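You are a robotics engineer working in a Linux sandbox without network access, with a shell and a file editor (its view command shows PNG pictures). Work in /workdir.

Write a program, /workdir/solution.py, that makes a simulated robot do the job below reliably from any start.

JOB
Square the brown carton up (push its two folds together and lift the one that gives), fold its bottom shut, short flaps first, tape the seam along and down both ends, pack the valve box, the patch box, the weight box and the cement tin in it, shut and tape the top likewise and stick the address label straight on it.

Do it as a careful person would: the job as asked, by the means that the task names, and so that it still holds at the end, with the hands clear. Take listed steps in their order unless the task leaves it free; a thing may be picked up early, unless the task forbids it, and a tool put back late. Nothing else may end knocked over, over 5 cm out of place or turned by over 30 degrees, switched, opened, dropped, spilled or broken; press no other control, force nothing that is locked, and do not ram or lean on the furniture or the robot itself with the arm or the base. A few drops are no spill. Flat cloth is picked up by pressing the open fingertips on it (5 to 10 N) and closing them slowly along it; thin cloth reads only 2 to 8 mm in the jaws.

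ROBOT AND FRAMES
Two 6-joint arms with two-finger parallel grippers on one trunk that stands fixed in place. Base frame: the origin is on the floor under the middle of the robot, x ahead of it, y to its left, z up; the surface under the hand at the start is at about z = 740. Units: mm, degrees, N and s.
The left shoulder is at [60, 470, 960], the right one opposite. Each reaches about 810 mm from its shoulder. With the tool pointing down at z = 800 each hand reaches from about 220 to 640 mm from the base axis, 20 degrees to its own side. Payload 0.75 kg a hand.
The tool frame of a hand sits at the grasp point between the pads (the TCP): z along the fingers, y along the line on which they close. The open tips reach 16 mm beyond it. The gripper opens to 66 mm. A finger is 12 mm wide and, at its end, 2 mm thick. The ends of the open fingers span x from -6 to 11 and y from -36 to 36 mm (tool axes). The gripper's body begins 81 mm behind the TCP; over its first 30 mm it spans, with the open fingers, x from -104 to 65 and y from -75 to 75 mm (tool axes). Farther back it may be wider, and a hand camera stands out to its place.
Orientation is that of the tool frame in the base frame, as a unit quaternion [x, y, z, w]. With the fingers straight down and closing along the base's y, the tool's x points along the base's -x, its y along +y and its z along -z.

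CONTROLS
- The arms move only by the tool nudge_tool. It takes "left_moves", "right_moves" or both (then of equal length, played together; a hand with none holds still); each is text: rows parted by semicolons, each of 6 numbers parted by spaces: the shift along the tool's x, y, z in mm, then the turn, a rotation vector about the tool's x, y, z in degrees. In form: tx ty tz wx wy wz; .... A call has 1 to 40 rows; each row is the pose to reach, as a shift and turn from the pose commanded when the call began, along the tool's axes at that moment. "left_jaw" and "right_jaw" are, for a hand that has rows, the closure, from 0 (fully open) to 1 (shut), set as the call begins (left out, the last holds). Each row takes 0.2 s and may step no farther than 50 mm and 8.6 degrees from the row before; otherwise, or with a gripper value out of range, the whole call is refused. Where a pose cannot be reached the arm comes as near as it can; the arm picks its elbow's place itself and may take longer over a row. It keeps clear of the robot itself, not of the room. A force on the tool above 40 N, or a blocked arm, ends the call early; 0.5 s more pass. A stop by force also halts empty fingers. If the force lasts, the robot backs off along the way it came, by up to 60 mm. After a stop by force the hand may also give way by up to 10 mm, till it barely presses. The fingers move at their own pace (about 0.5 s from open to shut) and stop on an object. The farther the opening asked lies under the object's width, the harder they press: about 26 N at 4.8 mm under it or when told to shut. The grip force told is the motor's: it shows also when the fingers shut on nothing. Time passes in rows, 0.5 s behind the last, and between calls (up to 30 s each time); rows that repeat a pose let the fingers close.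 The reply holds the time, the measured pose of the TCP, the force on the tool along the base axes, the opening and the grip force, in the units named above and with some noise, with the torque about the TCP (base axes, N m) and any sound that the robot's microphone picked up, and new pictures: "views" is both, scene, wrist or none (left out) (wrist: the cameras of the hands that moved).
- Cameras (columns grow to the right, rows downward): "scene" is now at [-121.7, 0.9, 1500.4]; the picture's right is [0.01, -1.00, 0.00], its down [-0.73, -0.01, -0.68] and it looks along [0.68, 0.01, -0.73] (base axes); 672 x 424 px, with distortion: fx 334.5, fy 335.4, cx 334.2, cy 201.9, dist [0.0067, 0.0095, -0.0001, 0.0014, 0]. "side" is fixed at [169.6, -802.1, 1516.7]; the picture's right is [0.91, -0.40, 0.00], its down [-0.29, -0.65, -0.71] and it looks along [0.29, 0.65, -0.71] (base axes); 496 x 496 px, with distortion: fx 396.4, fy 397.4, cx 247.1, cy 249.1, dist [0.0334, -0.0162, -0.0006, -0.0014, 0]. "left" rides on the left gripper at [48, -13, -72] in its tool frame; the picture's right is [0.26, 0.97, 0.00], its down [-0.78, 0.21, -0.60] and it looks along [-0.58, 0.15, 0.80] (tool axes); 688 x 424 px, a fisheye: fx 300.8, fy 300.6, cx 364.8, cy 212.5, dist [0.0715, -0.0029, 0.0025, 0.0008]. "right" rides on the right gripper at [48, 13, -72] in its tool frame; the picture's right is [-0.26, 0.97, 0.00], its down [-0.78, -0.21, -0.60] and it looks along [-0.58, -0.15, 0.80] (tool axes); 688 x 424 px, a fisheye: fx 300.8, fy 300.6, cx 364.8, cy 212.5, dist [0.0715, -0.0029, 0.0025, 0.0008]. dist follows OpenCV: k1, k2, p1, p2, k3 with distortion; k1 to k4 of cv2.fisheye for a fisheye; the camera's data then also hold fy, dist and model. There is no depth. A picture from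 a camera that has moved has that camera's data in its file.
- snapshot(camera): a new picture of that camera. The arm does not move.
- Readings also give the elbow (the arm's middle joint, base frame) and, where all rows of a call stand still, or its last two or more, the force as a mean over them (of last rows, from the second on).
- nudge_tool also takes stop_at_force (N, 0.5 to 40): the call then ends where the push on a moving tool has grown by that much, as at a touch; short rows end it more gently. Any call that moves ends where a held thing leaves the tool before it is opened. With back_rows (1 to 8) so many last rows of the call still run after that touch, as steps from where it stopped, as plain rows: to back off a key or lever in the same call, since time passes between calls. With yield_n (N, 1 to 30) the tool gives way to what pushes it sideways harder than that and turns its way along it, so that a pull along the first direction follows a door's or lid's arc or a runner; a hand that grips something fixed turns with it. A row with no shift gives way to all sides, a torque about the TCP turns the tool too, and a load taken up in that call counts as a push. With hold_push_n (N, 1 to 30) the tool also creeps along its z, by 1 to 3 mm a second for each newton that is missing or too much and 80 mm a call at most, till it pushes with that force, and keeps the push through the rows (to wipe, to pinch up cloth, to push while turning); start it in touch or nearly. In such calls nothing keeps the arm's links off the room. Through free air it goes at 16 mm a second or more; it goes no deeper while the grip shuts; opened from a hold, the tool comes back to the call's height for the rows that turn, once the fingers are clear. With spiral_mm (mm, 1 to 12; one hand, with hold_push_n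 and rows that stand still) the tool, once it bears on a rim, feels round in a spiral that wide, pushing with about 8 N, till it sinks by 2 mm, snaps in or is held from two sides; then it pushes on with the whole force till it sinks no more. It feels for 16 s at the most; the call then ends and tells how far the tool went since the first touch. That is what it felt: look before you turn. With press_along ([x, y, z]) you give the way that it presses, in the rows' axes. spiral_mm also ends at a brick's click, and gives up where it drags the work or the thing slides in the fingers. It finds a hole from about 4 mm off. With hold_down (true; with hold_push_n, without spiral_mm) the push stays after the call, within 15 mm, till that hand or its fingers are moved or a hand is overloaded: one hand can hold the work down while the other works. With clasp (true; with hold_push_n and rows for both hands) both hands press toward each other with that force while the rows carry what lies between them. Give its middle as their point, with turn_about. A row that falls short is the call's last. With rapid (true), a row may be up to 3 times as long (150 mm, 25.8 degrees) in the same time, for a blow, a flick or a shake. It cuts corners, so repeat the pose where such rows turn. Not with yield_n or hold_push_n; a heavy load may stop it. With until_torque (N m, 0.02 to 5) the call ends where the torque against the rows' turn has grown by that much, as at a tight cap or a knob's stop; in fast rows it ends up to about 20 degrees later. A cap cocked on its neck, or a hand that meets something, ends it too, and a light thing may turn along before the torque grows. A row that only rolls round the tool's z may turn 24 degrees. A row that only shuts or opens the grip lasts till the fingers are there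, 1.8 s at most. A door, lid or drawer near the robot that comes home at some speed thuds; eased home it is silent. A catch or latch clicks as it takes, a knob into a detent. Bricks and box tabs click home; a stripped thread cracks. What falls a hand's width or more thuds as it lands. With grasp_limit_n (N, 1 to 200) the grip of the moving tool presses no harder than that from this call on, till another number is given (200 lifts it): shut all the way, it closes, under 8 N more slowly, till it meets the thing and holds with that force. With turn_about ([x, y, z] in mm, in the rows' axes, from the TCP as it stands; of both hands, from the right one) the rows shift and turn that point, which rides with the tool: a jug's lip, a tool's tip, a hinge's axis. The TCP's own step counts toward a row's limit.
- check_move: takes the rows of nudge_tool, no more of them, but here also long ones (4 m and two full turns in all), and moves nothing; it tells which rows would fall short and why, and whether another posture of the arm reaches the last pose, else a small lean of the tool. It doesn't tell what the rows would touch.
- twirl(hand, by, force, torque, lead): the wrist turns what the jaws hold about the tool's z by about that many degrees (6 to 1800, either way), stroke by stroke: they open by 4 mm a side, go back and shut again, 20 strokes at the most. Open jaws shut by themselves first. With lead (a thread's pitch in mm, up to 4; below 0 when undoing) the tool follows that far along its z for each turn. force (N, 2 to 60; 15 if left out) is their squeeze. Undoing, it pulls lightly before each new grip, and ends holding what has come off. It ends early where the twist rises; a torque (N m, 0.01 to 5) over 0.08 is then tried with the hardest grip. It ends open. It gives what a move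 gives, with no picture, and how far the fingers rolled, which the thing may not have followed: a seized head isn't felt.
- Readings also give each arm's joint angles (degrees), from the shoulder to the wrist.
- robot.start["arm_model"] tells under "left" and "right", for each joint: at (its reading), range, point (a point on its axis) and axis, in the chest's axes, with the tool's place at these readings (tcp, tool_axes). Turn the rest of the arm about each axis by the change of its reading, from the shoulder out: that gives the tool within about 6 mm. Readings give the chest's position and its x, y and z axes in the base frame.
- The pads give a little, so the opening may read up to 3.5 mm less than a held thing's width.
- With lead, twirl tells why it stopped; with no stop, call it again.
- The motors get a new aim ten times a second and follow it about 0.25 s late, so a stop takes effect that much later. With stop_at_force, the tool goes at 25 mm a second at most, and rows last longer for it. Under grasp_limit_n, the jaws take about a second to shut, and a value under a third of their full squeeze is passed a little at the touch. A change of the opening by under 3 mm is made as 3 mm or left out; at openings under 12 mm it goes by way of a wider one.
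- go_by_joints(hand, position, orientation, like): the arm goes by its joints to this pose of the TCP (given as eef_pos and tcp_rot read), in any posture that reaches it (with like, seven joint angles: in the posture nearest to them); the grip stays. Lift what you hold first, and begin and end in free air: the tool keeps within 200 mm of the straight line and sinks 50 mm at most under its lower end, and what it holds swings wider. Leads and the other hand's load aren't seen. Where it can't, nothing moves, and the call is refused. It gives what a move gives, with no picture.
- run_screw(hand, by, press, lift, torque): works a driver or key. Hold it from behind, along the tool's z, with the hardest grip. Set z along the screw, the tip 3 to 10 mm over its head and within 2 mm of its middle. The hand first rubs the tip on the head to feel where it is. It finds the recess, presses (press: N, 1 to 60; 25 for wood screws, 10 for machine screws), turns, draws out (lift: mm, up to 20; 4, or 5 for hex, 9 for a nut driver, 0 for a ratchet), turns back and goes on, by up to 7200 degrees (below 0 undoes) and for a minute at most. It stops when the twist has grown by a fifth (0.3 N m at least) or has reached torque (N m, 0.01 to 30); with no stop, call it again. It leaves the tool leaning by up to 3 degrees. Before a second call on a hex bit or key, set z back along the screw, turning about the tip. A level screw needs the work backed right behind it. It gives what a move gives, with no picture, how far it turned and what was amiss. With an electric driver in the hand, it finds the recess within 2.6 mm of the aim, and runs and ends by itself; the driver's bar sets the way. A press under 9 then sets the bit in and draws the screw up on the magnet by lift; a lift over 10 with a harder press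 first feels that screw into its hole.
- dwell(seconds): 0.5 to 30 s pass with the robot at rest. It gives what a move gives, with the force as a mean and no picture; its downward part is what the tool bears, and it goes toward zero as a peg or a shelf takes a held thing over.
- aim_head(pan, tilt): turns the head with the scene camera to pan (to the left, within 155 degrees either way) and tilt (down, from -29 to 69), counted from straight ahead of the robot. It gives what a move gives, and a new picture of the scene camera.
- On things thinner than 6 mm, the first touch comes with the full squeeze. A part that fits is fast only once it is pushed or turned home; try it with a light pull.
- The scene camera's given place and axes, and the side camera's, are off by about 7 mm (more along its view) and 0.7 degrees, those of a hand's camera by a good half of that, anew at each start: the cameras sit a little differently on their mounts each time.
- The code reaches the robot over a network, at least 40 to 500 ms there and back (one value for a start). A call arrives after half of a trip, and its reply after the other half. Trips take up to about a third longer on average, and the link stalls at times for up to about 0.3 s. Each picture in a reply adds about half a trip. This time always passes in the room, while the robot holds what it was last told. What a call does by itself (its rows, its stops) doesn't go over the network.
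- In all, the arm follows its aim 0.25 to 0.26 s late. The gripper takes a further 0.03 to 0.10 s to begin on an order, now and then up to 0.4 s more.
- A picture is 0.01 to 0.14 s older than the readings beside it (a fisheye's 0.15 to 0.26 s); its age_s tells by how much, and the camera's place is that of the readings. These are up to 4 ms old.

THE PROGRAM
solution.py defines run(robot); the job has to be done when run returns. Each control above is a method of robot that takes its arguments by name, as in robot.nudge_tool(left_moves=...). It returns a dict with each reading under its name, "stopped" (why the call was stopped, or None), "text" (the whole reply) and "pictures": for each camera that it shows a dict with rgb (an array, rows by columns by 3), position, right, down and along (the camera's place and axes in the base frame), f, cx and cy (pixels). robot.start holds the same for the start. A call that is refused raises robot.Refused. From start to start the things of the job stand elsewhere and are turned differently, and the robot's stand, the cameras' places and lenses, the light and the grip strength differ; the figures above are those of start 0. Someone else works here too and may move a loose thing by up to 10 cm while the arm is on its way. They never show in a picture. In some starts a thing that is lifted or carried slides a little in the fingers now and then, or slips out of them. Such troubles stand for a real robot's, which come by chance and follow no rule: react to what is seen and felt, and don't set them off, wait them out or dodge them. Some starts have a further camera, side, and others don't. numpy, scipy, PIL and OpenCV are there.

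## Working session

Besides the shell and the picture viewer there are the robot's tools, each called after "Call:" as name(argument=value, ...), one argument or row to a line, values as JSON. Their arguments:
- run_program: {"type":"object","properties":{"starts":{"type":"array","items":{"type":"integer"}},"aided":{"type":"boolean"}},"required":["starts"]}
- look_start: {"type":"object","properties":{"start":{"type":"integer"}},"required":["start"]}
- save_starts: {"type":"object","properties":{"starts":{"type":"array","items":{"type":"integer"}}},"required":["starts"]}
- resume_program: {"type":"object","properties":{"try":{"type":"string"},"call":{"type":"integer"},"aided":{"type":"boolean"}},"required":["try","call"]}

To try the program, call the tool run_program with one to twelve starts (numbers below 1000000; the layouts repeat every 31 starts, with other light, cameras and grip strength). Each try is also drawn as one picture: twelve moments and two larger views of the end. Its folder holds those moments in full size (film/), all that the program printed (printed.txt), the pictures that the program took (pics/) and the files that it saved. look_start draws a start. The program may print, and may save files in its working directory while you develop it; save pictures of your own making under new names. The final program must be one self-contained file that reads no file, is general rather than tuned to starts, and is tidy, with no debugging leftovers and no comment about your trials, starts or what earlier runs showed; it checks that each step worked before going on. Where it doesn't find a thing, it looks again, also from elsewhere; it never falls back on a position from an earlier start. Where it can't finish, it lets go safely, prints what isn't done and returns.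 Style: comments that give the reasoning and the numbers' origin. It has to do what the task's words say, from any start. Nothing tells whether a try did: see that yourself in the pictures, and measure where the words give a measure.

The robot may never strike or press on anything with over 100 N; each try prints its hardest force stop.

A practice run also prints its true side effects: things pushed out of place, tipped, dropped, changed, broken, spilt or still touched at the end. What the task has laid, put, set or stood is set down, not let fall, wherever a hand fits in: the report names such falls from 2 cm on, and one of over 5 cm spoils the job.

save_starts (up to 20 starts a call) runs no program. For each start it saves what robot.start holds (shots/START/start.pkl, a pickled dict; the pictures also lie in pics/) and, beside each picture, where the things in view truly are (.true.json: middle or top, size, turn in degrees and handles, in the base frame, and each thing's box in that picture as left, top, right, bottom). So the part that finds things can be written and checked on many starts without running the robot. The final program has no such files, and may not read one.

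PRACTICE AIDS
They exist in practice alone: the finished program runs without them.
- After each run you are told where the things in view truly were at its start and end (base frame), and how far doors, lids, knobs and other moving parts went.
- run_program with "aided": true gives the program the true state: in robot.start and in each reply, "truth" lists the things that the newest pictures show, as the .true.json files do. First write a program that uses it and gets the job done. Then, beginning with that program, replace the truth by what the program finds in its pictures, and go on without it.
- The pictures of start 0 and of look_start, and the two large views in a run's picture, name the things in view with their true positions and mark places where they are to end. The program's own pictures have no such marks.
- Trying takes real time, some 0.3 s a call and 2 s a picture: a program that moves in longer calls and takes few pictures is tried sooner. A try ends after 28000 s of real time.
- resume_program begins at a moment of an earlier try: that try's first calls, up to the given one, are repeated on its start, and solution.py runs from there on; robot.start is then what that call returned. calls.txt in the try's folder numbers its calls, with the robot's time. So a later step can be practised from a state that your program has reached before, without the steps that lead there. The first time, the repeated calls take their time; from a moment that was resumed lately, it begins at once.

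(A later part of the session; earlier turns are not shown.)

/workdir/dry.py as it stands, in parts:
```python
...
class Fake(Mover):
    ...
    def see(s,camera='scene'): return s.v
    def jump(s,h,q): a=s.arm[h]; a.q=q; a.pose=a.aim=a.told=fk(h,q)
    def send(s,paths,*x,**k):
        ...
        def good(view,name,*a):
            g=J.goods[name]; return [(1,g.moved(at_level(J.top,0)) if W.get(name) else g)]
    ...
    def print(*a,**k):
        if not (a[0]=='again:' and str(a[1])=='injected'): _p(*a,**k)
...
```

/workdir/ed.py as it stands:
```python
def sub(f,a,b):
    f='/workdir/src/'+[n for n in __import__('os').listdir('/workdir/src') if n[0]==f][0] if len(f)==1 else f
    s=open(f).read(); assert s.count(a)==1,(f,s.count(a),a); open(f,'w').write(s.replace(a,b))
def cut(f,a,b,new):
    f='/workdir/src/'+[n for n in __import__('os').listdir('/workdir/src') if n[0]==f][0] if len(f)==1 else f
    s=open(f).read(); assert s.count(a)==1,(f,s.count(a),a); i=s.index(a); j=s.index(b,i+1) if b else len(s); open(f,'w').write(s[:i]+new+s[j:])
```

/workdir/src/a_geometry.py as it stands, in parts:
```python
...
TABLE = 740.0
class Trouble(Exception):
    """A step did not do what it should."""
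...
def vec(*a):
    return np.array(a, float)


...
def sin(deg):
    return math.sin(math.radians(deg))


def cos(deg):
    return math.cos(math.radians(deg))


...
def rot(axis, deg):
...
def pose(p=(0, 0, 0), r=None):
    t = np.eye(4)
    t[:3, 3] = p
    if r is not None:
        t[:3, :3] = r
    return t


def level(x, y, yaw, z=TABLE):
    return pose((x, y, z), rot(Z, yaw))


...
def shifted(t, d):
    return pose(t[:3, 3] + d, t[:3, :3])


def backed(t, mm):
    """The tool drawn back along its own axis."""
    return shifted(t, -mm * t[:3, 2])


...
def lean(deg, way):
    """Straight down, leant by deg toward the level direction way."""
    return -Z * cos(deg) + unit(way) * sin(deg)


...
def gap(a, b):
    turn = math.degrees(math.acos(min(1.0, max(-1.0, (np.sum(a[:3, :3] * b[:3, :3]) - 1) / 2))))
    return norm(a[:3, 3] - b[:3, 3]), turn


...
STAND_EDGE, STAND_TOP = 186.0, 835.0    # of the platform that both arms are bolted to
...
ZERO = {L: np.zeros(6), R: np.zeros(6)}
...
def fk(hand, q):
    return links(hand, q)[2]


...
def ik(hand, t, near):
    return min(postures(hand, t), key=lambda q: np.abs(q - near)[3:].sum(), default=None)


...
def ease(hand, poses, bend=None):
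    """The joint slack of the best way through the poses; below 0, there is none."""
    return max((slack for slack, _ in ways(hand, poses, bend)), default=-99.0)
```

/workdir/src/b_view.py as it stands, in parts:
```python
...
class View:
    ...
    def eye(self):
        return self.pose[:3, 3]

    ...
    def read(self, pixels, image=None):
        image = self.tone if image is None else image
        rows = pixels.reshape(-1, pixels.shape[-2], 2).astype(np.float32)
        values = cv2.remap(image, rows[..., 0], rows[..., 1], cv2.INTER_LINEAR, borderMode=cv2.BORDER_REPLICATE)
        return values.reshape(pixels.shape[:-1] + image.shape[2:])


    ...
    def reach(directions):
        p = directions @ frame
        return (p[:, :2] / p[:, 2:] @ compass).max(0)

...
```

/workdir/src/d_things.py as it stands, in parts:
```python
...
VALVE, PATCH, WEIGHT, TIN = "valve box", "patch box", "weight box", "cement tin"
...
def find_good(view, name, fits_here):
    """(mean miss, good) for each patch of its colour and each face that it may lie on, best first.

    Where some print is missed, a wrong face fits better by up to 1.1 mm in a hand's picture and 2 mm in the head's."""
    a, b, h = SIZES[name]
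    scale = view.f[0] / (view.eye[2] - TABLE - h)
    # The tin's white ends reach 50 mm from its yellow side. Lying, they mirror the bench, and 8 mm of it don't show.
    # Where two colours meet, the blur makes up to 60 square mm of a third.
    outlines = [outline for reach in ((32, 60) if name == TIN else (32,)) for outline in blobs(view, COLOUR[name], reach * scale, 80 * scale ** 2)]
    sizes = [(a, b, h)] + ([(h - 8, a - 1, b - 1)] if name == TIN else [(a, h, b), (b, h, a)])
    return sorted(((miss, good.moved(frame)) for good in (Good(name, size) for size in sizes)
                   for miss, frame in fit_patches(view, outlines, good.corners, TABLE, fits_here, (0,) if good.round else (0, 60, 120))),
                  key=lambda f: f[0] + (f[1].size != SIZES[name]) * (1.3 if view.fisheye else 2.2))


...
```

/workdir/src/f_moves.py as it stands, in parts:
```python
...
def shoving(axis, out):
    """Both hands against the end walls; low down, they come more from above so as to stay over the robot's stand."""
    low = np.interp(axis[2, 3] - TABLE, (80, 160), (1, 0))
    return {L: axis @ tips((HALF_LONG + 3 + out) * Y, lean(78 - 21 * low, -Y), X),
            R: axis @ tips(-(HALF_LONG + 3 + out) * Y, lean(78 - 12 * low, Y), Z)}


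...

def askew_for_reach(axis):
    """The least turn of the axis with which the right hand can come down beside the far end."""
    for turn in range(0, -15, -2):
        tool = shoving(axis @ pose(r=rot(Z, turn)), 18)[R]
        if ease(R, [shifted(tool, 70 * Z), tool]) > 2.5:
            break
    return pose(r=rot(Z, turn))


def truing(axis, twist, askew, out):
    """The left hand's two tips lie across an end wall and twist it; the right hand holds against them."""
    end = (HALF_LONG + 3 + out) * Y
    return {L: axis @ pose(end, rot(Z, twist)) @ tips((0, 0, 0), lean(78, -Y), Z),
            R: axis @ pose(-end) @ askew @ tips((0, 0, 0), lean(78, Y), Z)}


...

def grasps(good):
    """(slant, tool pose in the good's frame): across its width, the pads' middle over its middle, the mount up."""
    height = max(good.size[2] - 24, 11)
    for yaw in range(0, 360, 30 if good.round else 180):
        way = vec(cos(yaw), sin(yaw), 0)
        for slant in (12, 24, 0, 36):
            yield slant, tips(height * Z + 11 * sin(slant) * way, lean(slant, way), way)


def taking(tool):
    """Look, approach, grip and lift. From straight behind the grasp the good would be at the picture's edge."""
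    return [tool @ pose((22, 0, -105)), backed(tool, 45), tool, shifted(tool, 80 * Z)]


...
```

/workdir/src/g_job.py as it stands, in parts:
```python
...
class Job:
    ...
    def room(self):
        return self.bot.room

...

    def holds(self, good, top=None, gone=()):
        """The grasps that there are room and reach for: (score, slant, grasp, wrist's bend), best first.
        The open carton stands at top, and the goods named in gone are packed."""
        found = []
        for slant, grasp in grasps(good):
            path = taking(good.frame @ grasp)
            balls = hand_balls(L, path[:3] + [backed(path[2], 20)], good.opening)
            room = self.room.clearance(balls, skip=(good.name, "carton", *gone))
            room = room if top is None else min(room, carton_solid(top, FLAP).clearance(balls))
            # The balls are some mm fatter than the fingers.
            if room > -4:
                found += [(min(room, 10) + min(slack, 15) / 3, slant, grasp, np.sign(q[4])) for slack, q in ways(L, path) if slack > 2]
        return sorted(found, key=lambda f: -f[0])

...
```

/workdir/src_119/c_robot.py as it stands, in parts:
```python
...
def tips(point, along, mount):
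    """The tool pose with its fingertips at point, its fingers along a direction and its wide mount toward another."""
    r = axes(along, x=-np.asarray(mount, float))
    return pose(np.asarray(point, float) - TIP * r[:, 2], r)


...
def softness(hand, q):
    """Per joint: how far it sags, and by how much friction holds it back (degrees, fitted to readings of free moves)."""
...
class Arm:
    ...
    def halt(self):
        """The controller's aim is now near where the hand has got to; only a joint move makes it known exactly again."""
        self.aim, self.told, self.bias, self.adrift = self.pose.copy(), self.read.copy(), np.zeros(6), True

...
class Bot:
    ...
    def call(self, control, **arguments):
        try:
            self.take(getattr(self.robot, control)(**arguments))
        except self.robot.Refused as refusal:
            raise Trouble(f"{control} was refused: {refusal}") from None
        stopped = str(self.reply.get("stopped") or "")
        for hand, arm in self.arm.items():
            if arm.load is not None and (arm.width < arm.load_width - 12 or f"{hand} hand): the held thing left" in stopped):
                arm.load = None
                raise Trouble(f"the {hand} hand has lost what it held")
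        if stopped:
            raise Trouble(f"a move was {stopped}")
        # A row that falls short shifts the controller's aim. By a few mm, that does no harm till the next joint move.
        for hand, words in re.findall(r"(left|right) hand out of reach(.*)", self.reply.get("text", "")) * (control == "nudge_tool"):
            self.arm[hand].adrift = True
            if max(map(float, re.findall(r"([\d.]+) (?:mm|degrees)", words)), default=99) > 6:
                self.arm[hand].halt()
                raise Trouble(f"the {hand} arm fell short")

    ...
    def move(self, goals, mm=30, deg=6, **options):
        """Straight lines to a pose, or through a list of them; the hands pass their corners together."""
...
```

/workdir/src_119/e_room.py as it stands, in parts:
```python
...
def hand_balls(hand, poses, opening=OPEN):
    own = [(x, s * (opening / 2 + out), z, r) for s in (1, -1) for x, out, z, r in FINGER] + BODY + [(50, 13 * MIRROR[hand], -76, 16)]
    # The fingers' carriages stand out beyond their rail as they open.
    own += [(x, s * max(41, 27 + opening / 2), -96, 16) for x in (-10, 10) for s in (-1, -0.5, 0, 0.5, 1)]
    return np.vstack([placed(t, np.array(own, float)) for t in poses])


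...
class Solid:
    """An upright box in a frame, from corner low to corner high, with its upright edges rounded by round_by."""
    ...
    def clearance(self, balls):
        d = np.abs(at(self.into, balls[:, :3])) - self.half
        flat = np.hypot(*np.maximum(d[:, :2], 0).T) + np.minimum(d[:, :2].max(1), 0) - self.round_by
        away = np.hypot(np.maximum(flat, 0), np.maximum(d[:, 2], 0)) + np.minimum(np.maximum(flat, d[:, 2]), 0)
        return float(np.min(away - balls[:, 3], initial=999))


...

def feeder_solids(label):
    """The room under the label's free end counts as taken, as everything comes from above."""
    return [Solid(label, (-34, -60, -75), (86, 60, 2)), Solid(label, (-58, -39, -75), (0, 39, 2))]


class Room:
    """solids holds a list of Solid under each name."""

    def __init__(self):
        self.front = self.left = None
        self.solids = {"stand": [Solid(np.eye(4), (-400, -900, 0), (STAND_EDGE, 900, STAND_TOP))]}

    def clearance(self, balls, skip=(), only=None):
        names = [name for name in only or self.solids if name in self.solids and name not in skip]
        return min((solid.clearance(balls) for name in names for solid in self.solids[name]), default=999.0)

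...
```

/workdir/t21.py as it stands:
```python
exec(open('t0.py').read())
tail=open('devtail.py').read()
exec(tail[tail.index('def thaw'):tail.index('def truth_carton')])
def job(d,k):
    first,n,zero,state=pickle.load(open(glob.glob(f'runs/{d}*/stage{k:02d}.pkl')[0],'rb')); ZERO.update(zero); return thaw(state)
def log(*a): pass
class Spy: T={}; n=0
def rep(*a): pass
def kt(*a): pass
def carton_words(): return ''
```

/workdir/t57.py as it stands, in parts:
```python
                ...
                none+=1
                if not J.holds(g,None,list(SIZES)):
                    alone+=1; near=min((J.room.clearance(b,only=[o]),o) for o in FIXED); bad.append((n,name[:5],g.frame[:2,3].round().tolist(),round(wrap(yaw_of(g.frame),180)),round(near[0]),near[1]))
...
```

```bash
cd /workdir && cp -r src src_129 && time python3 t50.py | cut -c1-1500; python3 - <<'E'
from ed import *
sub('d','for reach in ((32, 60) if name == TIN else (32,))','for reach in ((32, 60) if name == TIN else (32, 12))')
E
python3 t50.py | cut -c1-1500
```

```text
scene valve box {'ok': 146} miss 1.56 max 2.6 err 4.2
scene patch box {'ok': 112} miss 2.21 max 3.8 err 5.8
scene weight box {'ok': 120, 'none': 1} miss 1.66 max 3.2 err 5.8
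scene cement tin {'ok': 119, 'none': 2} miss 2.16 max 4.0 err 7.0
wrist valve box {'ok': 104, 'face': 1} miss 1.10 max 3.3 err 4.5
wrist patch box {'ok': 107} miss 1.00 max 4.1 err 4.3
wrist weight box {'ok': 63} miss 0.97 max 2.4 err 4.4
wrist cement tin {'ok': 128, 'none': 1, 'face': 10} miss 0.96 max 2.5 err 4.6
113_start12 423 weigh none 5.7; 114_start52 103 cemen none 99.0; 124_start64 427 cemen face 1.9; 124_start64 433 cemen face 2.2; 124_start64 445 cemen face 2.1; 124_start64 451 cemen face 2.2; 124_start64 463 cemen face 2.1; 124_start64 469 cemen face 2.3; 124_start64 481 cemen face 2.1; 124_start64 487 cemen face 2.1; 125_start64 427 cemen face 1.9; 126_start72 37 cemen none 9.0; 127_start75 37 cemen none 8.5; 129_start88 78 cemen face 1.7; 129_start91 397 valve face 2.8
scene valve box {'ok': 146} miss 1.56 max 2.6 err 4.2
scene patch box {'ok': 112} miss 2.21 max 3.8 err 5.8
scene weight box {'ok': 121} miss 1.68 max 4.2 err 5.9
scene cement tin {'ok': 119, 'none': 2} miss 2.16 max 4.0 err 7.0
wrist valve box {'ok': 105} miss 1.10 max 3.3 err 4.5
wrist patch box {'ok': 107} miss 1.00 max 4.1 err 4.3
wrist weight box {'ok': 63} miss 0.97 max 2.4 err 4.4
wrist cement tin {'ok': 128, 'none': 1, 'face': 10} miss 0.96 max 2.5 err 4.6
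114_start52 103 cemen none 99.0; 124_start64 427 cemen face 1.9; 124_start64 433 cemen face 2.2; 124_start64 445 cemen face 2.1; 124_start64 451 cemen face 2.2; 124_start64 463 cemen face 2.1; 124_start64 469 cemen face 2.3; 124_start64 481 cemen face 2.1; 124_start64 487 cemen face 2.1; 125_start64 427 cemen face 1.9; 126_start72 37 cemen none 9.0; 127_start75 37 cemen none 8.5; 129_start88 78 cemen face 1.7
real	0m49.569s
user	1m32.233s
sys	0m4.420s
```

```bash
cd /workdir; grep -n "    def in_the_way" -A178 src/g_job.py | grep "# dev" | cut -c1-200; grep -n '"feeder"' src/*.py | cut -c1-170; python3 - <<'E'
exec(open('t21.py').read())
J=job('129_start88',13); print(ZERO)
def c(x,y,yaw,out,h=79):
    t=shoving(level(x,y,yaw,TABLE+h),out)[L]
    q=ik(L,t,vec(0,0,90,0,45,0)); 
    return [round(J.room.clearance(hand_balls(L,[u],w),only=('stand',))) for u in (t,fk(L,q-ZERO[L]-softness(L,q)[0])) for w in (0,)], round(ease(L,[t]))
for a in [(322,-62,17.4,18),(322,-62,30,-6),(322,-62,36,-6),(322,-62,40,-6),(333.6,-61.6,34,18),(331,-63,33.3,18),(345,-55,18,18),(345,-55,24,-6),(345,-55,30,-6),(345,-55,40,-6),(345,-55,40,18),(378,-182,40,18),(400,-182,40,18),(378,-182,40,18,163),(365,-182,42,18,163),(345,-55,18,18,163)]: print(a,c(*a))
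E
```

```text
278-        log("descent lag %.1f" % arm.lag(path[2][:3, 2]), name)  # dev
283-        rep("at good", [L])  # dev
287-        rep("gripped", [L])  # dev
307-        rep("put", [L])  # dev
339-            log("margin", self.squaring_margin(self.flat, around), far, turn)  # dev
363-        rep("touch")  # dev
src/g_job.py:5:FIXED = ("stand", "back", "spares", "feeder", "gun")
src/h_job.py:400:        self.label, self.room.solids["feeder"] = label, feeder_solids(label)
src/h_job.py:408:            return min(self.room.clearance(hand_balls(L, path[:3], 26), skip=("feeder",)), ease(L, path), ease(L, sticking(self.top, choice[1])))
{'left': array([ 0.8,  0.5, -0.4, -3.2,  2.8, -1.6]), 'right': array([ 0.6,  0.1,  0.4, -0.8,  0.4, -4.1])}
(322, -62, 17.4, 18) ([33, 44], 31)
(322, -62, 30, -6) ([-2, 14], 28)
(322, -62, 36, -6) ([-5, 8], 29)
(322, -62, 40, -6) ([-5, 7], 30)
(333.6, -61.6, 34, 18) ([-5, 7], 30)
(331, -63, 33.3, 18) ([-5, 7], 30)
(345, -55, 18, 18) ([44, 62], 31)
(345, -55, 24, -6) ([37, 51], 27)
(345, -55, 30, -6) ([18, 32], 27)
(345, -55, 40, -6) ([-5, 10], 28)
(345, -55, 40, 18) ([-5, 7], 31)
(378, -182, 40, 18) ([5, 25], 19)
(400, -182, 40, 18) ([25, 43], 17)
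(378, -182, 40, 18, 163) ([38, 59], 39)
(365, -182, 42, 18, 163) ([35, 54], 39)
(345, -55, 18, 18, 163) ([70, 85], 37)
```

```bash
cd /workdir && grep -H "out of reach" runs/1[12][0-9]_*/log.txt | sed 's/runs.//; s/.log.txt//; s/nudge_tool //; s/hand out of reach, approached as far as the arm can//' | cut -c1-200 | tail -32; sed -n '441,447p' runs/129_start88/calls.txt | tr '\n' ';'
```

```text
118_start56:#570  right : row 1 (row 1: the arm would meet the robot's body; short by 3.0 mm and 1.0 degrees)
118_start57:#558  right : row 5 (row 5: the arm would meet the robot's body; short by 4.0 mm and 1.0 degrees)
118_start57:#566 stopped in row 11 (right hand): the force on the tool passed its limit at 40 N (the readin right : row 11 (row 11: the arm would meet the other arm; short by 16.0 mm and 4.0 degrees) 
118_start58:#217  left : row 1 (row 1: the arm can't take that pose from this posture; short by 0.0 mm and 3.0 degrees)
118_start58:#246  left : row 1 (row 1: the arm can't take that pose from this posture; short by 0.0 mm and 3.0 degrees)
118_start58:#275  left : row 1 (row 1: the arm can't take that pose from this posture; short by 0.0 mm and 3.0 degrees)
127_start78:#573  right : row 1 (row 1: the arm would meet the robot's body; short by 4.0 mm and 1.0 degrees)
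129_start88:#443  left : row 6 (row 6: the arm would meet the robot's body; short by 6.0 mm and 4.0 degrees)
129_start88:#445  left : row 2 (row 2: the arm would meet the robot's body; short by 4.0 mm and 0.0 degrees)
129_start88:#454 stopped in row 4 (right hand): the force on the tool passed its limit at 44 N (the reading left : row 4 (row 4: the arm would meet the robot's body; short by 17.0 mm and 1.0 degrees) 
129_start88:#467  left : row 4 (row 4: the arm would meet the robot's body; short by 16.0 mm and 1.0 degrees)
129_start88:#479 stopped in row 3 (left hand): the force on the tool passed its limit at 40 N (the readings left : row 3 (row 3: the arm would meet the robot's body; short by 3.0 mm and 0.0 degrees) [
129_start89:#222  left : row 1 (row 1: the arm can't take that pose from this posture; short by 0.0 mm and 3.0 degrees)
441 1009.3 s nudge_tool;442 1010.7 s nudge_tool;443 1012.8 s nudge_tool;444 1013.2 s snapshot;445 1015.2 s nudge_tool;446 1017.4 s nudge_tool;447 1018.5 s go_by_joints;
```

```bash
cd /workdir && sed -n '219,226p' runs/129_start89/calls.txt | tr '\n' ';'; echo; grep -n "^#2[12][0-9] " runs/129_start89/log.txt | cut -c1-170; sed -n '570,576p' runs/127_start78/calls.txt | tr '\n' ';'; echo; grep -n "^#57[0-6] " runs/127_start78/log.txt | cut -c1-170; grep -h "out of reach" runs/0*/log.txt runs/10*/log.txt | sed 's/.*as the arm can: //' | grep -c "rows"; grep -h "out of reach" runs/0*/log.txt runs/10*/log.txt | sed 's/.*as the arm can: //' | sed 's/[0-9.]\+/N/g' | cut -c1-110 | sort | uniq -c | sort -rn | head
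```

```text
219 509.8 s snapshot;220 513.2 s nudge_tool;221 514.9 s nudge_tool;222 517.0 s nudge_tool;223 517.4 s snapshot;224 520.2 s nudge_tool;225 522.9 s nudge_tool;226 523.2 s snapshot;
76:#213 80 K [ 385.5 -179.7  879.4] yaw 42.1 l_z -0.02 h_z -1.00 th 90 lb=89 rb=89 fb=0 kb=77 lt=0 kt=0
77:#213  l at [318.7 -75.5 943.4] err [2.  1.3 5. ] [-1.1  0.6  0.5] F [-0.8 12.9  8.1] w 2.6
78:#216 near K [ 389.  -177.   877.8] yaw 42.7 l_z -0.01 h_z -1.00 th 89 lb=89 rb=89 fb=77 kb=78 lt=0 ft=0
79:#216  l at [322.7 -74.5 941.6] err [5.9 2.3 3.1] [-0.9  0.4  1.1] F [0.6 5.2 4.9] w 2.6
80:#216  r at [ 338.6 -135.2  957.6] err [ 0.5 -1.1  6.5] [ 0.7 -0.5 -0.3] F [ 1.2  0.3 12.9] w 65.7
81:#219 over K [ 385.6 -179.9  877.6] yaw 42.3 l_z -0.01 h_z -1.00 th 90 lb=89 rb=89 fb=44 kb=79 lt=0 kt=0
82:#219  r at [ 372.5 -245.4 1000.3] err [-1.1 -1.8 -1.2] [-0.   0.1  0.4] F [-11.7  -7.4  -4.7] w 65.7
83:#222 nudge_tool  left hand out of reach, approached as far as the arm can: row 1 (row 1: the arm can't take that pose from this posture; short by 0.0 mm and 3.0 degree
84:#223 hand over K [ 388.7 -176.   876.2] yaw 43.2 l_z 0.00 h_z -1.00 th 89 lb=88 rb=88 fb=68 kb=71 lt=0 rt=0
85:#223  l at [323.4 -72.6 949.5] err [ 3.2  1.1 -4.3] [ 2.1 -1.3  0.3] F [ 1.1 -1.  -0.5] w 21.8
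86:#223  r at [ 409.2 -213.2  965.9] err [2.9 0.7 3.8] [ 0.3 -0.6 -0.2] F [-3.  -3.6  6.2] w 66.0
87:#226 shut K [ 389.3 -175.5  876.2] yaw 43.3 l_z -0.00 h_z -1.00 th 89 lb=90 rb=90 fb=90 kb=88 rt=0 kt=2
88:#226  r at [ 412.5 -209.8  946.1] err [ 3.5  1.7 13.4] [ 1.  -1.4  0.1] F [ 9.8  3.7 24.3] w 65.3
570 1146.1 s nudge_tool;571 1146.9 s nudge_tool;572 1147.8 s nudge_tool;573 1148.7 s nudge_tool;574 1149.6 s nudge_tool;575 1150.7 s nudge_tool;576 1151.5 s nudge_tool;
275:#570 [132.5  -9.    6.   11.    8. ] lag [-1.   7.6  8.1] at [  3.  143.   -9.9] 21.8
276:#571 [130.   -8.1   6.   11.    8. ] lag [-1.3  7.9  6.7] at [  2.6 140.6  -9.8] 21.8
277:#572 [127.5  -7.3   6.   11.    8. ] lag [-1.4  8.5  5.8] at [  2.4 138.6  -9.6] 21.8
278:#573 nudge_tool  right hand out of reach, approached as far as the arm can: row 1 (row 1: the arm would meet the robot's body; short by 4.0 mm and 1.0 degrees)
279:#573 [125.   -6.7   5.   11.    8. ] lag [-2.1 10.7 10. ] at [  4.1 138.8  -6.4] 21.8
280:#574 nudge_tool  heard: rip
281:#574 [122.5  -8.7   6.   11.    8. ] lag [-1.6  8.5  7. ] at [  2.2 134.3 -12.1] 21.8 rip
282:#575 [122.5 -27.7  10.   11.    8. ] lag [-2.   8.7  7.3] at [  1.5 134.8 -29.6] 21.8
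283:#576 nudge_tool  heard: rip
284:#576 [120.  -26.1  10.   11.    8. ] lag [-2.5 10.7  5.8] at [  1.8 134.7 -30.4] 21.8 rip
0
     11 row N (row N: the arm would meet the robot's body; short by N mm and N degrees)
      7 row N (row N: joint N at its end (N is at the shoulder); short by N mm and N degrees)']
      2 row N (row N: joint N at its end (N is at the shoulder); short by N mm and N degrees)', 'stops so far: N, the 
      1 row N (row N: the arm would meet the robot's body; short by N mm and N degrees)"]
      1 row N (row N: the arm would meet the robot's body; short by N mm and N degrees) | heard: rip
```

```bash
cd /workdir && python3 - <<'E'
from ed import *
cut('c','        # A row that falls short shifts the controller','    def jump(', '''        # A row that falls short shifts the controller's aim, and may end the call for both arms.
        # By a few mm, that does no harm till the next joint move.
        for hand, words in re.findall(r"(left|right) hand out of reach(.*)", self.reply.get("text", "")) * (control == "nudge_tool"):
            arm, short = self.arm[hand], max(map(float, re.findall(r"([\\d.]+) (?:mm|degrees)", words)), default=99)
            arm.adrift = True
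            if short > 6 or np.any(gap(arm.aim, arm.pose) > vec(25, 8)):
                for moved in (name for name in self.arm if name + "_moves" in arguments):
                    self.arm[moved].halt()
                raise Trouble(f"the {hand} arm fell short")

''')
sub('e','''def feeder_solids(label):
    """The room under the label's free end counts as taken, as everything comes from above."""
    return [Solid(label, (-34, -60, -75), (86, 60, 2)), Solid(label, (-58, -39, -75), (0, 39, 2))]

''','''def feeder_solids(label):
    """The feeder with the label's free end, and the nook under that end, which only a slanting finger gets into."""
    return {"feeder": [Solid(label, (-34, -60, -75), (86, 60, 2)), Solid(label, (-58, -39, -10), (0, 39, 2))],
            "nook": [Solid(label, (-58, -39, -75), (0, 39, 2))]}


STAND = Solid(np.eye(4), (-400, -900, 0), (STAND_EDGE, 900, STAND_TOP))

''')
sub('e','{"stand": [Solid(np.eye(4), (-400, -900, 0), (STAND_EDGE, 900, STAND_TOP))]}','{"stand": [STAND]}')
sub('g','"feeder", "gun")','"feeder", "nook", "gun")')
sub('h','''        self.label, self.room.solids["feeder"] = label, feeder_solids(label)''','''        self.label = label
        self.room.solids.update(feeder_solids(label))''')
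sub('h','skip=("feeder",)','skip=("feeder", "nook")')
cut('f','def askew_for_reach','def truing','''def askew_for_reach(axis):
    """The least turn of the axis with which the right hand can come down beside the far end, and the left hand
    stays clear of the robot's stand."""
    for turn in range(0, -21, -2):
        tools = shoving(axis @ pose(r=rot(Z, turn)), 18)
        if ease(R, [shifted(tools[R], 70 * Z), tools[R]]) > 2.5 and STAND.clearance(hand_balls(L, [tools[L]], 0)) > 10:
            break
    return pose(r=rot(Z, turn))


''')
cut('f','def grasps(good)','def taking','''def grasps(good, cramped):
    """(slant, tool pose in the good's frame): across its width, the pads' middle over its middle, the mount up.
    In a cramped place the hand may also stop short of the middle, and come as flat as the bench lets it."""
    height = max(good.size[2] - 24, 11)
    shorts = (0, 7 if good.round else good.size[0] / 2 - 15) if cramped else (0,)
    for yaw, slant, short in itertools.product(range(0, 360, 30 if good.round else 180), (12, 24, 0, 36) + (50,) * cramped, shorts):
        way = vec(cos(yaw), sin(yaw), 0)
        yield slant, tips(height * Z + (11 * sin(slant) - short) * way, lean(slant, way), way)


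''')
sub('g','def holds(self, good, top=None, gone=()):','def holds(self, good, top=None, gone=(), cramped=False):')
sub('g','''        for slant, grasp in grasps(good):
            path = taking(good.frame @ grasp)
            balls = hand_balls(L, path[:3] + [backed(path[2], 20)], good.opening)
            room = self.room.clearance(balls, skip=(good.name, "carton", *gone))
''','''        for slant, grasp in grasps(good, cramped):
            path = taking(good.frame @ grasp)
            balls = hand_balls(L, path[:3] + [backed(path[2], mm) for mm in (10, 20, 30)], good.opening)
            room = self.room.clearance(balls, skip=(good.name, "carton", *gone) + ("nook",) * cramped)
''')
E
sed -i 's/J.room.solids\[.feeder.\]=feeder_solids(J.label)/J.room.solids.update(feeder_solids(J.label))/; s/J.room.solids\[.feeder.\]\[-1\]/J.room.solids["nook"][0]/; s/skip=(name,.feeder.))/skip=(name,"feeder","nook"))/; s/J.holds(g,None,list(SIZES))/J.holds(g,None,list(SIZES),True)/' t57.py; time python3 t57.py
```

```text
720 no grasp 47 even alone 8 under label 48
Counter({('weigh', 'nook'): 4, ('weigh', 'feeder'): 2, ('patch', 'nook'): 2})
[(0, 'weigh', [486.0, 83.0], 61, -4, 'nook'), (3, 'weigh', [550.0, 50.0], 36, 27, 'feeder'), (9, 'patch', [475.0, 60.0], 60, -13, 'nook'), (9, 'patch', [483.0, 89.0], 76, -7, 'nook'), (15, 'weigh', [490.0, 125.0], 85, -15, 'nook'), (19, 'weigh', [510.0, 90.0], 42, -6, 'nook'), (19, 'weigh', [537.0, 127.0], 50, 2, 'nook'), (26, 'weigh', [585.0, 191.0], 61, 8, 'feeder')]
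real	0m21.613s
user	0m21.725s
sys	0m0.076s
```

```bash
cd /workdir && ls && wc -l src/*.py && diff -r src src_129 | head -300
```

```text
an1.py
an10.py
an11.py
an2.py
an3.py
an4.py
an5.py
an6.py
an7.py
an8.py
an9.py
base.py
build.py
calib.py
cam.py
dev.py
devtail.py
dry.py
dry3.py
dryall.sh
e1.py
e10.py
e11.py
e12.py
e13.py
e14.py
e2.py
e3.py
e4.py
e5.py
e6.py
e7.py
e8.py
e9.py
ed.py
exp0.py
exp1.py
exp10.py
exp11.py
exp12.py
exp13.py
exp14.py
exp15.py
exp16.py
exp17.py
exp18.py
exp19.py
exp2.py
exp20.py
exp21.py
exp22.py
exp23.py
exp24.py
exp25.py
exp26.py
exp27.py
exp3.py
exp4.py
exp40.py
exp41.py
exp5.py
exp6.py
exp7.py
exp8.py
exp9.py
feas.py
final_128.py
kin.py
last.sh
lay.py
lg.sh
lint.py
log.txt
lt.py
mk.py
mock.py
mont.py
peek.py
pics
runs
s1.py
s2.py
sheet.py
shots
solution.py
src
src_096
src_114
src_119
src_129
start0
t0.py
t1.py
t10.py
t11.py
t12.py
t13.py
t14.py
t15.py
t16.py
t17.py
t18.py
t19.py
t2.py
t20.py
t21.py
t22.py
t23.py
t24.py
t25.py
t26.py
t27.py
t28.py
t29.py
t3.py
t30.py
t31.py
t32.py
t33.py
t34.py
t35.py
t36.py
t37.py
t38.py
t39.py
t4.py
t40.py
t41.py
t42.py
t43.py
t44.py
t45.py
t46.py
t47.py
t48.py
t49.py
t5.py
t50.py
t51.py
t52.py
t53.py
t54.py
t55.py
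t56.py
t57.py
t6.py
t7.py
t8.py
t9.py
v
x1.py
x2.py
x3.py
x4.py
x5.py
x_b.py
x_l1.py
x_l2.py
x_p.py
xb.py
   243 src/a_geometry.py
   293 src/b_view.py
   307 src/c_robot.py
   209 src/d_things.py
   244 src/e_room.py
   293 src/f_moves.py
   602 src/g_job.py
   498 src/h_job.py
  2689 total
diff -r src/c_robot.py src_129/c_robot.py
179,180c179
<         # A row that falls short shifts the controller's aim, and may end the call for both arms.
<         # By a few mm, that does no harm till the next joint move.
---
>         # A row that falls short shifts the controller's aim. By a few mm, that does no harm till the next joint move.
182,186c181,183
<             arm, short = self.arm[hand], max(map(float, re.findall(r"([\d.]+) (?:mm|degrees)", words)), default=99)
<             arm.adrift = True
<             if short > 6 or np.any(gap(arm.aim, arm.pose) > vec(25, 8)):
<                 for moved in (name for name in self.arm if name + "_moves" in arguments):
<                     self.arm[moved].halt()
---
>             self.arm[hand].adrift = True
>             if max(map(float, re.findall(r"([\d.]+) (?:mm|degrees)", words)), default=99) > 6:
>                 self.arm[hand].halt()
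diff -r src/d_things.py src_129/d_things.py
118c118
<     outlines = [outline for reach in ((32, 60) if name == TIN else (32, 12)) for outline in blobs(view, COLOUR[name], reach * scale, 80 * scale ** 2)]
---
>     outlines = [outline for reach in ((32, 60) if name == TIN else (32,)) for outline in blobs(view, COLOUR[name], reach * scale, 80 * scale ** 2)]
diff -r src/e_room.py src_129/e_room.py
64,69c64,65
<     """The feeder with the label's free end, and the nook under that end, which only a slanting finger gets into."""
<     return {"feeder": [Solid(label, (-34, -60, -75), (86, 60, 2)), Solid(label, (-58, -39, -10), (0, 39, 2))],
<             "nook": [Solid(label, (-58, -39, -75), (0, 39, 2))]}
< 
< 
< STAND = Solid(np.eye(4), (-400, -900, 0), (STAND_EDGE, 900, STAND_TOP))
---
>     """The room under the label's free end counts as taken, as everything comes from above."""
>     return [Solid(label, (-34, -60, -75), (86, 60, 2)), Solid(label, (-58, -39, -75), (0, 39, 2))]
77c73
<         self.solids = {"stand": [STAND]}
---
>         self.solids = {"stand": [Solid(np.eye(4), (-400, -900, 0), (STAND_EDGE, 900, STAND_TOP))]}
diff -r src/f_moves.py src_129/f_moves.py
181,185c181,184
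<     """The least turn of the axis with which the right hand can come down beside the far end, and the left hand
<     stays clear of the robot's stand."""
<     for turn in range(0, -21, -2):
<         tools = shoving(axis @ pose(r=rot(Z, turn)), 18)
<         if ease(R, [shifted(tools[R], 70 * Z), tools[R]]) > 2.5 and STAND.clearance(hand_balls(L, [tools[L]], 0)) > 10:
---
>     """The least turn of the axis with which the right hand can come down beside the far end."""
>     for turn in range(0, -15, -2):
>         tool = shoving(axis @ pose(r=rot(Z, turn)), 18)[R]
>         if ease(R, [shifted(tool, 70 * Z), tool]) > 2.5:
229,231c228,229
< def grasps(good, cramped):
<     """(slant, tool pose in the good's frame): across its width, the pads' middle over its middle, the mount up.
<     In a cramped place the hand may also stop short of the middle, and come as flat as the bench lets it."""
---
> def grasps(good):
>     """(slant, tool pose in the good's frame): across its width, the pads' middle over its middle, the mount up."""
233,234c231
<     shorts = (0, 7 if good.round else good.size[0] / 2 - 15) if cramped else (0,)
<     for yaw, slant, short in itertools.product(range(0, 360, 30 if good.round else 180), (12, 24, 0, 36) + (50,) * cramped, shorts):
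---
>     for yaw in range(0, 360, 30 if good.round else 180):
236c233,234
<         yield slant, tips(height * Z + (11 * sin(slant) - short) * way, lean(slant, way), way)
---
>         for slant in (12, 24, 0, 36):
>             yield slant, tips(height * Z + 11 * sin(slant) * way, lean(slant, way), way)
diff -r src/g_job.py src_129/g_job.py
5c5
< FIXED = ("stand", "back", "spares", "feeder", "nook", "gun")
---
> FIXED = ("stand", "back", "spares", "feeder", "gun")
200c200
<     def holds(self, good, top=None, gone=(), cramped=False):
---
>     def holds(self, good, top=None, gone=()):
204c204
<         for slant, grasp in grasps(good, cramped):
---
>         for slant, grasp in grasps(good):
206,207c206,207
<             balls = hand_balls(L, path[:3] + [backed(path[2], mm) for mm in (10, 20, 30)], good.opening)
<             room = self.room.clearance(balls, skip=(good.name, "carton", *gone) + ("nook",) * cramped)
---
>             balls = hand_balls(L, path[:3] + [backed(path[2], 20)], good.opening)
>             room = self.room.clearance(balls, skip=(good.name, "carton", *gone))
diff -r src/h_job.py src_129/h_job.py
400,401c400
<         self.label = label
<         self.room.solids.update(feeder_solids(label))
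---
>         self.label, self.room.solids["feeder"] = label, feeder_solids(label)
409c408
<             return min(self.room.clearance(hand_balls(L, path[:3], 26), skip=("feeder", "nook")), ease(L, path), ease(L, sticking(self.top, choice[1])))
---
>             return min(self.room.clearance(hand_balls(L, path[:3], 26), skip=("feeder",)), ease(L, path), ease(L, sticking(self.top, choice[1])))
```

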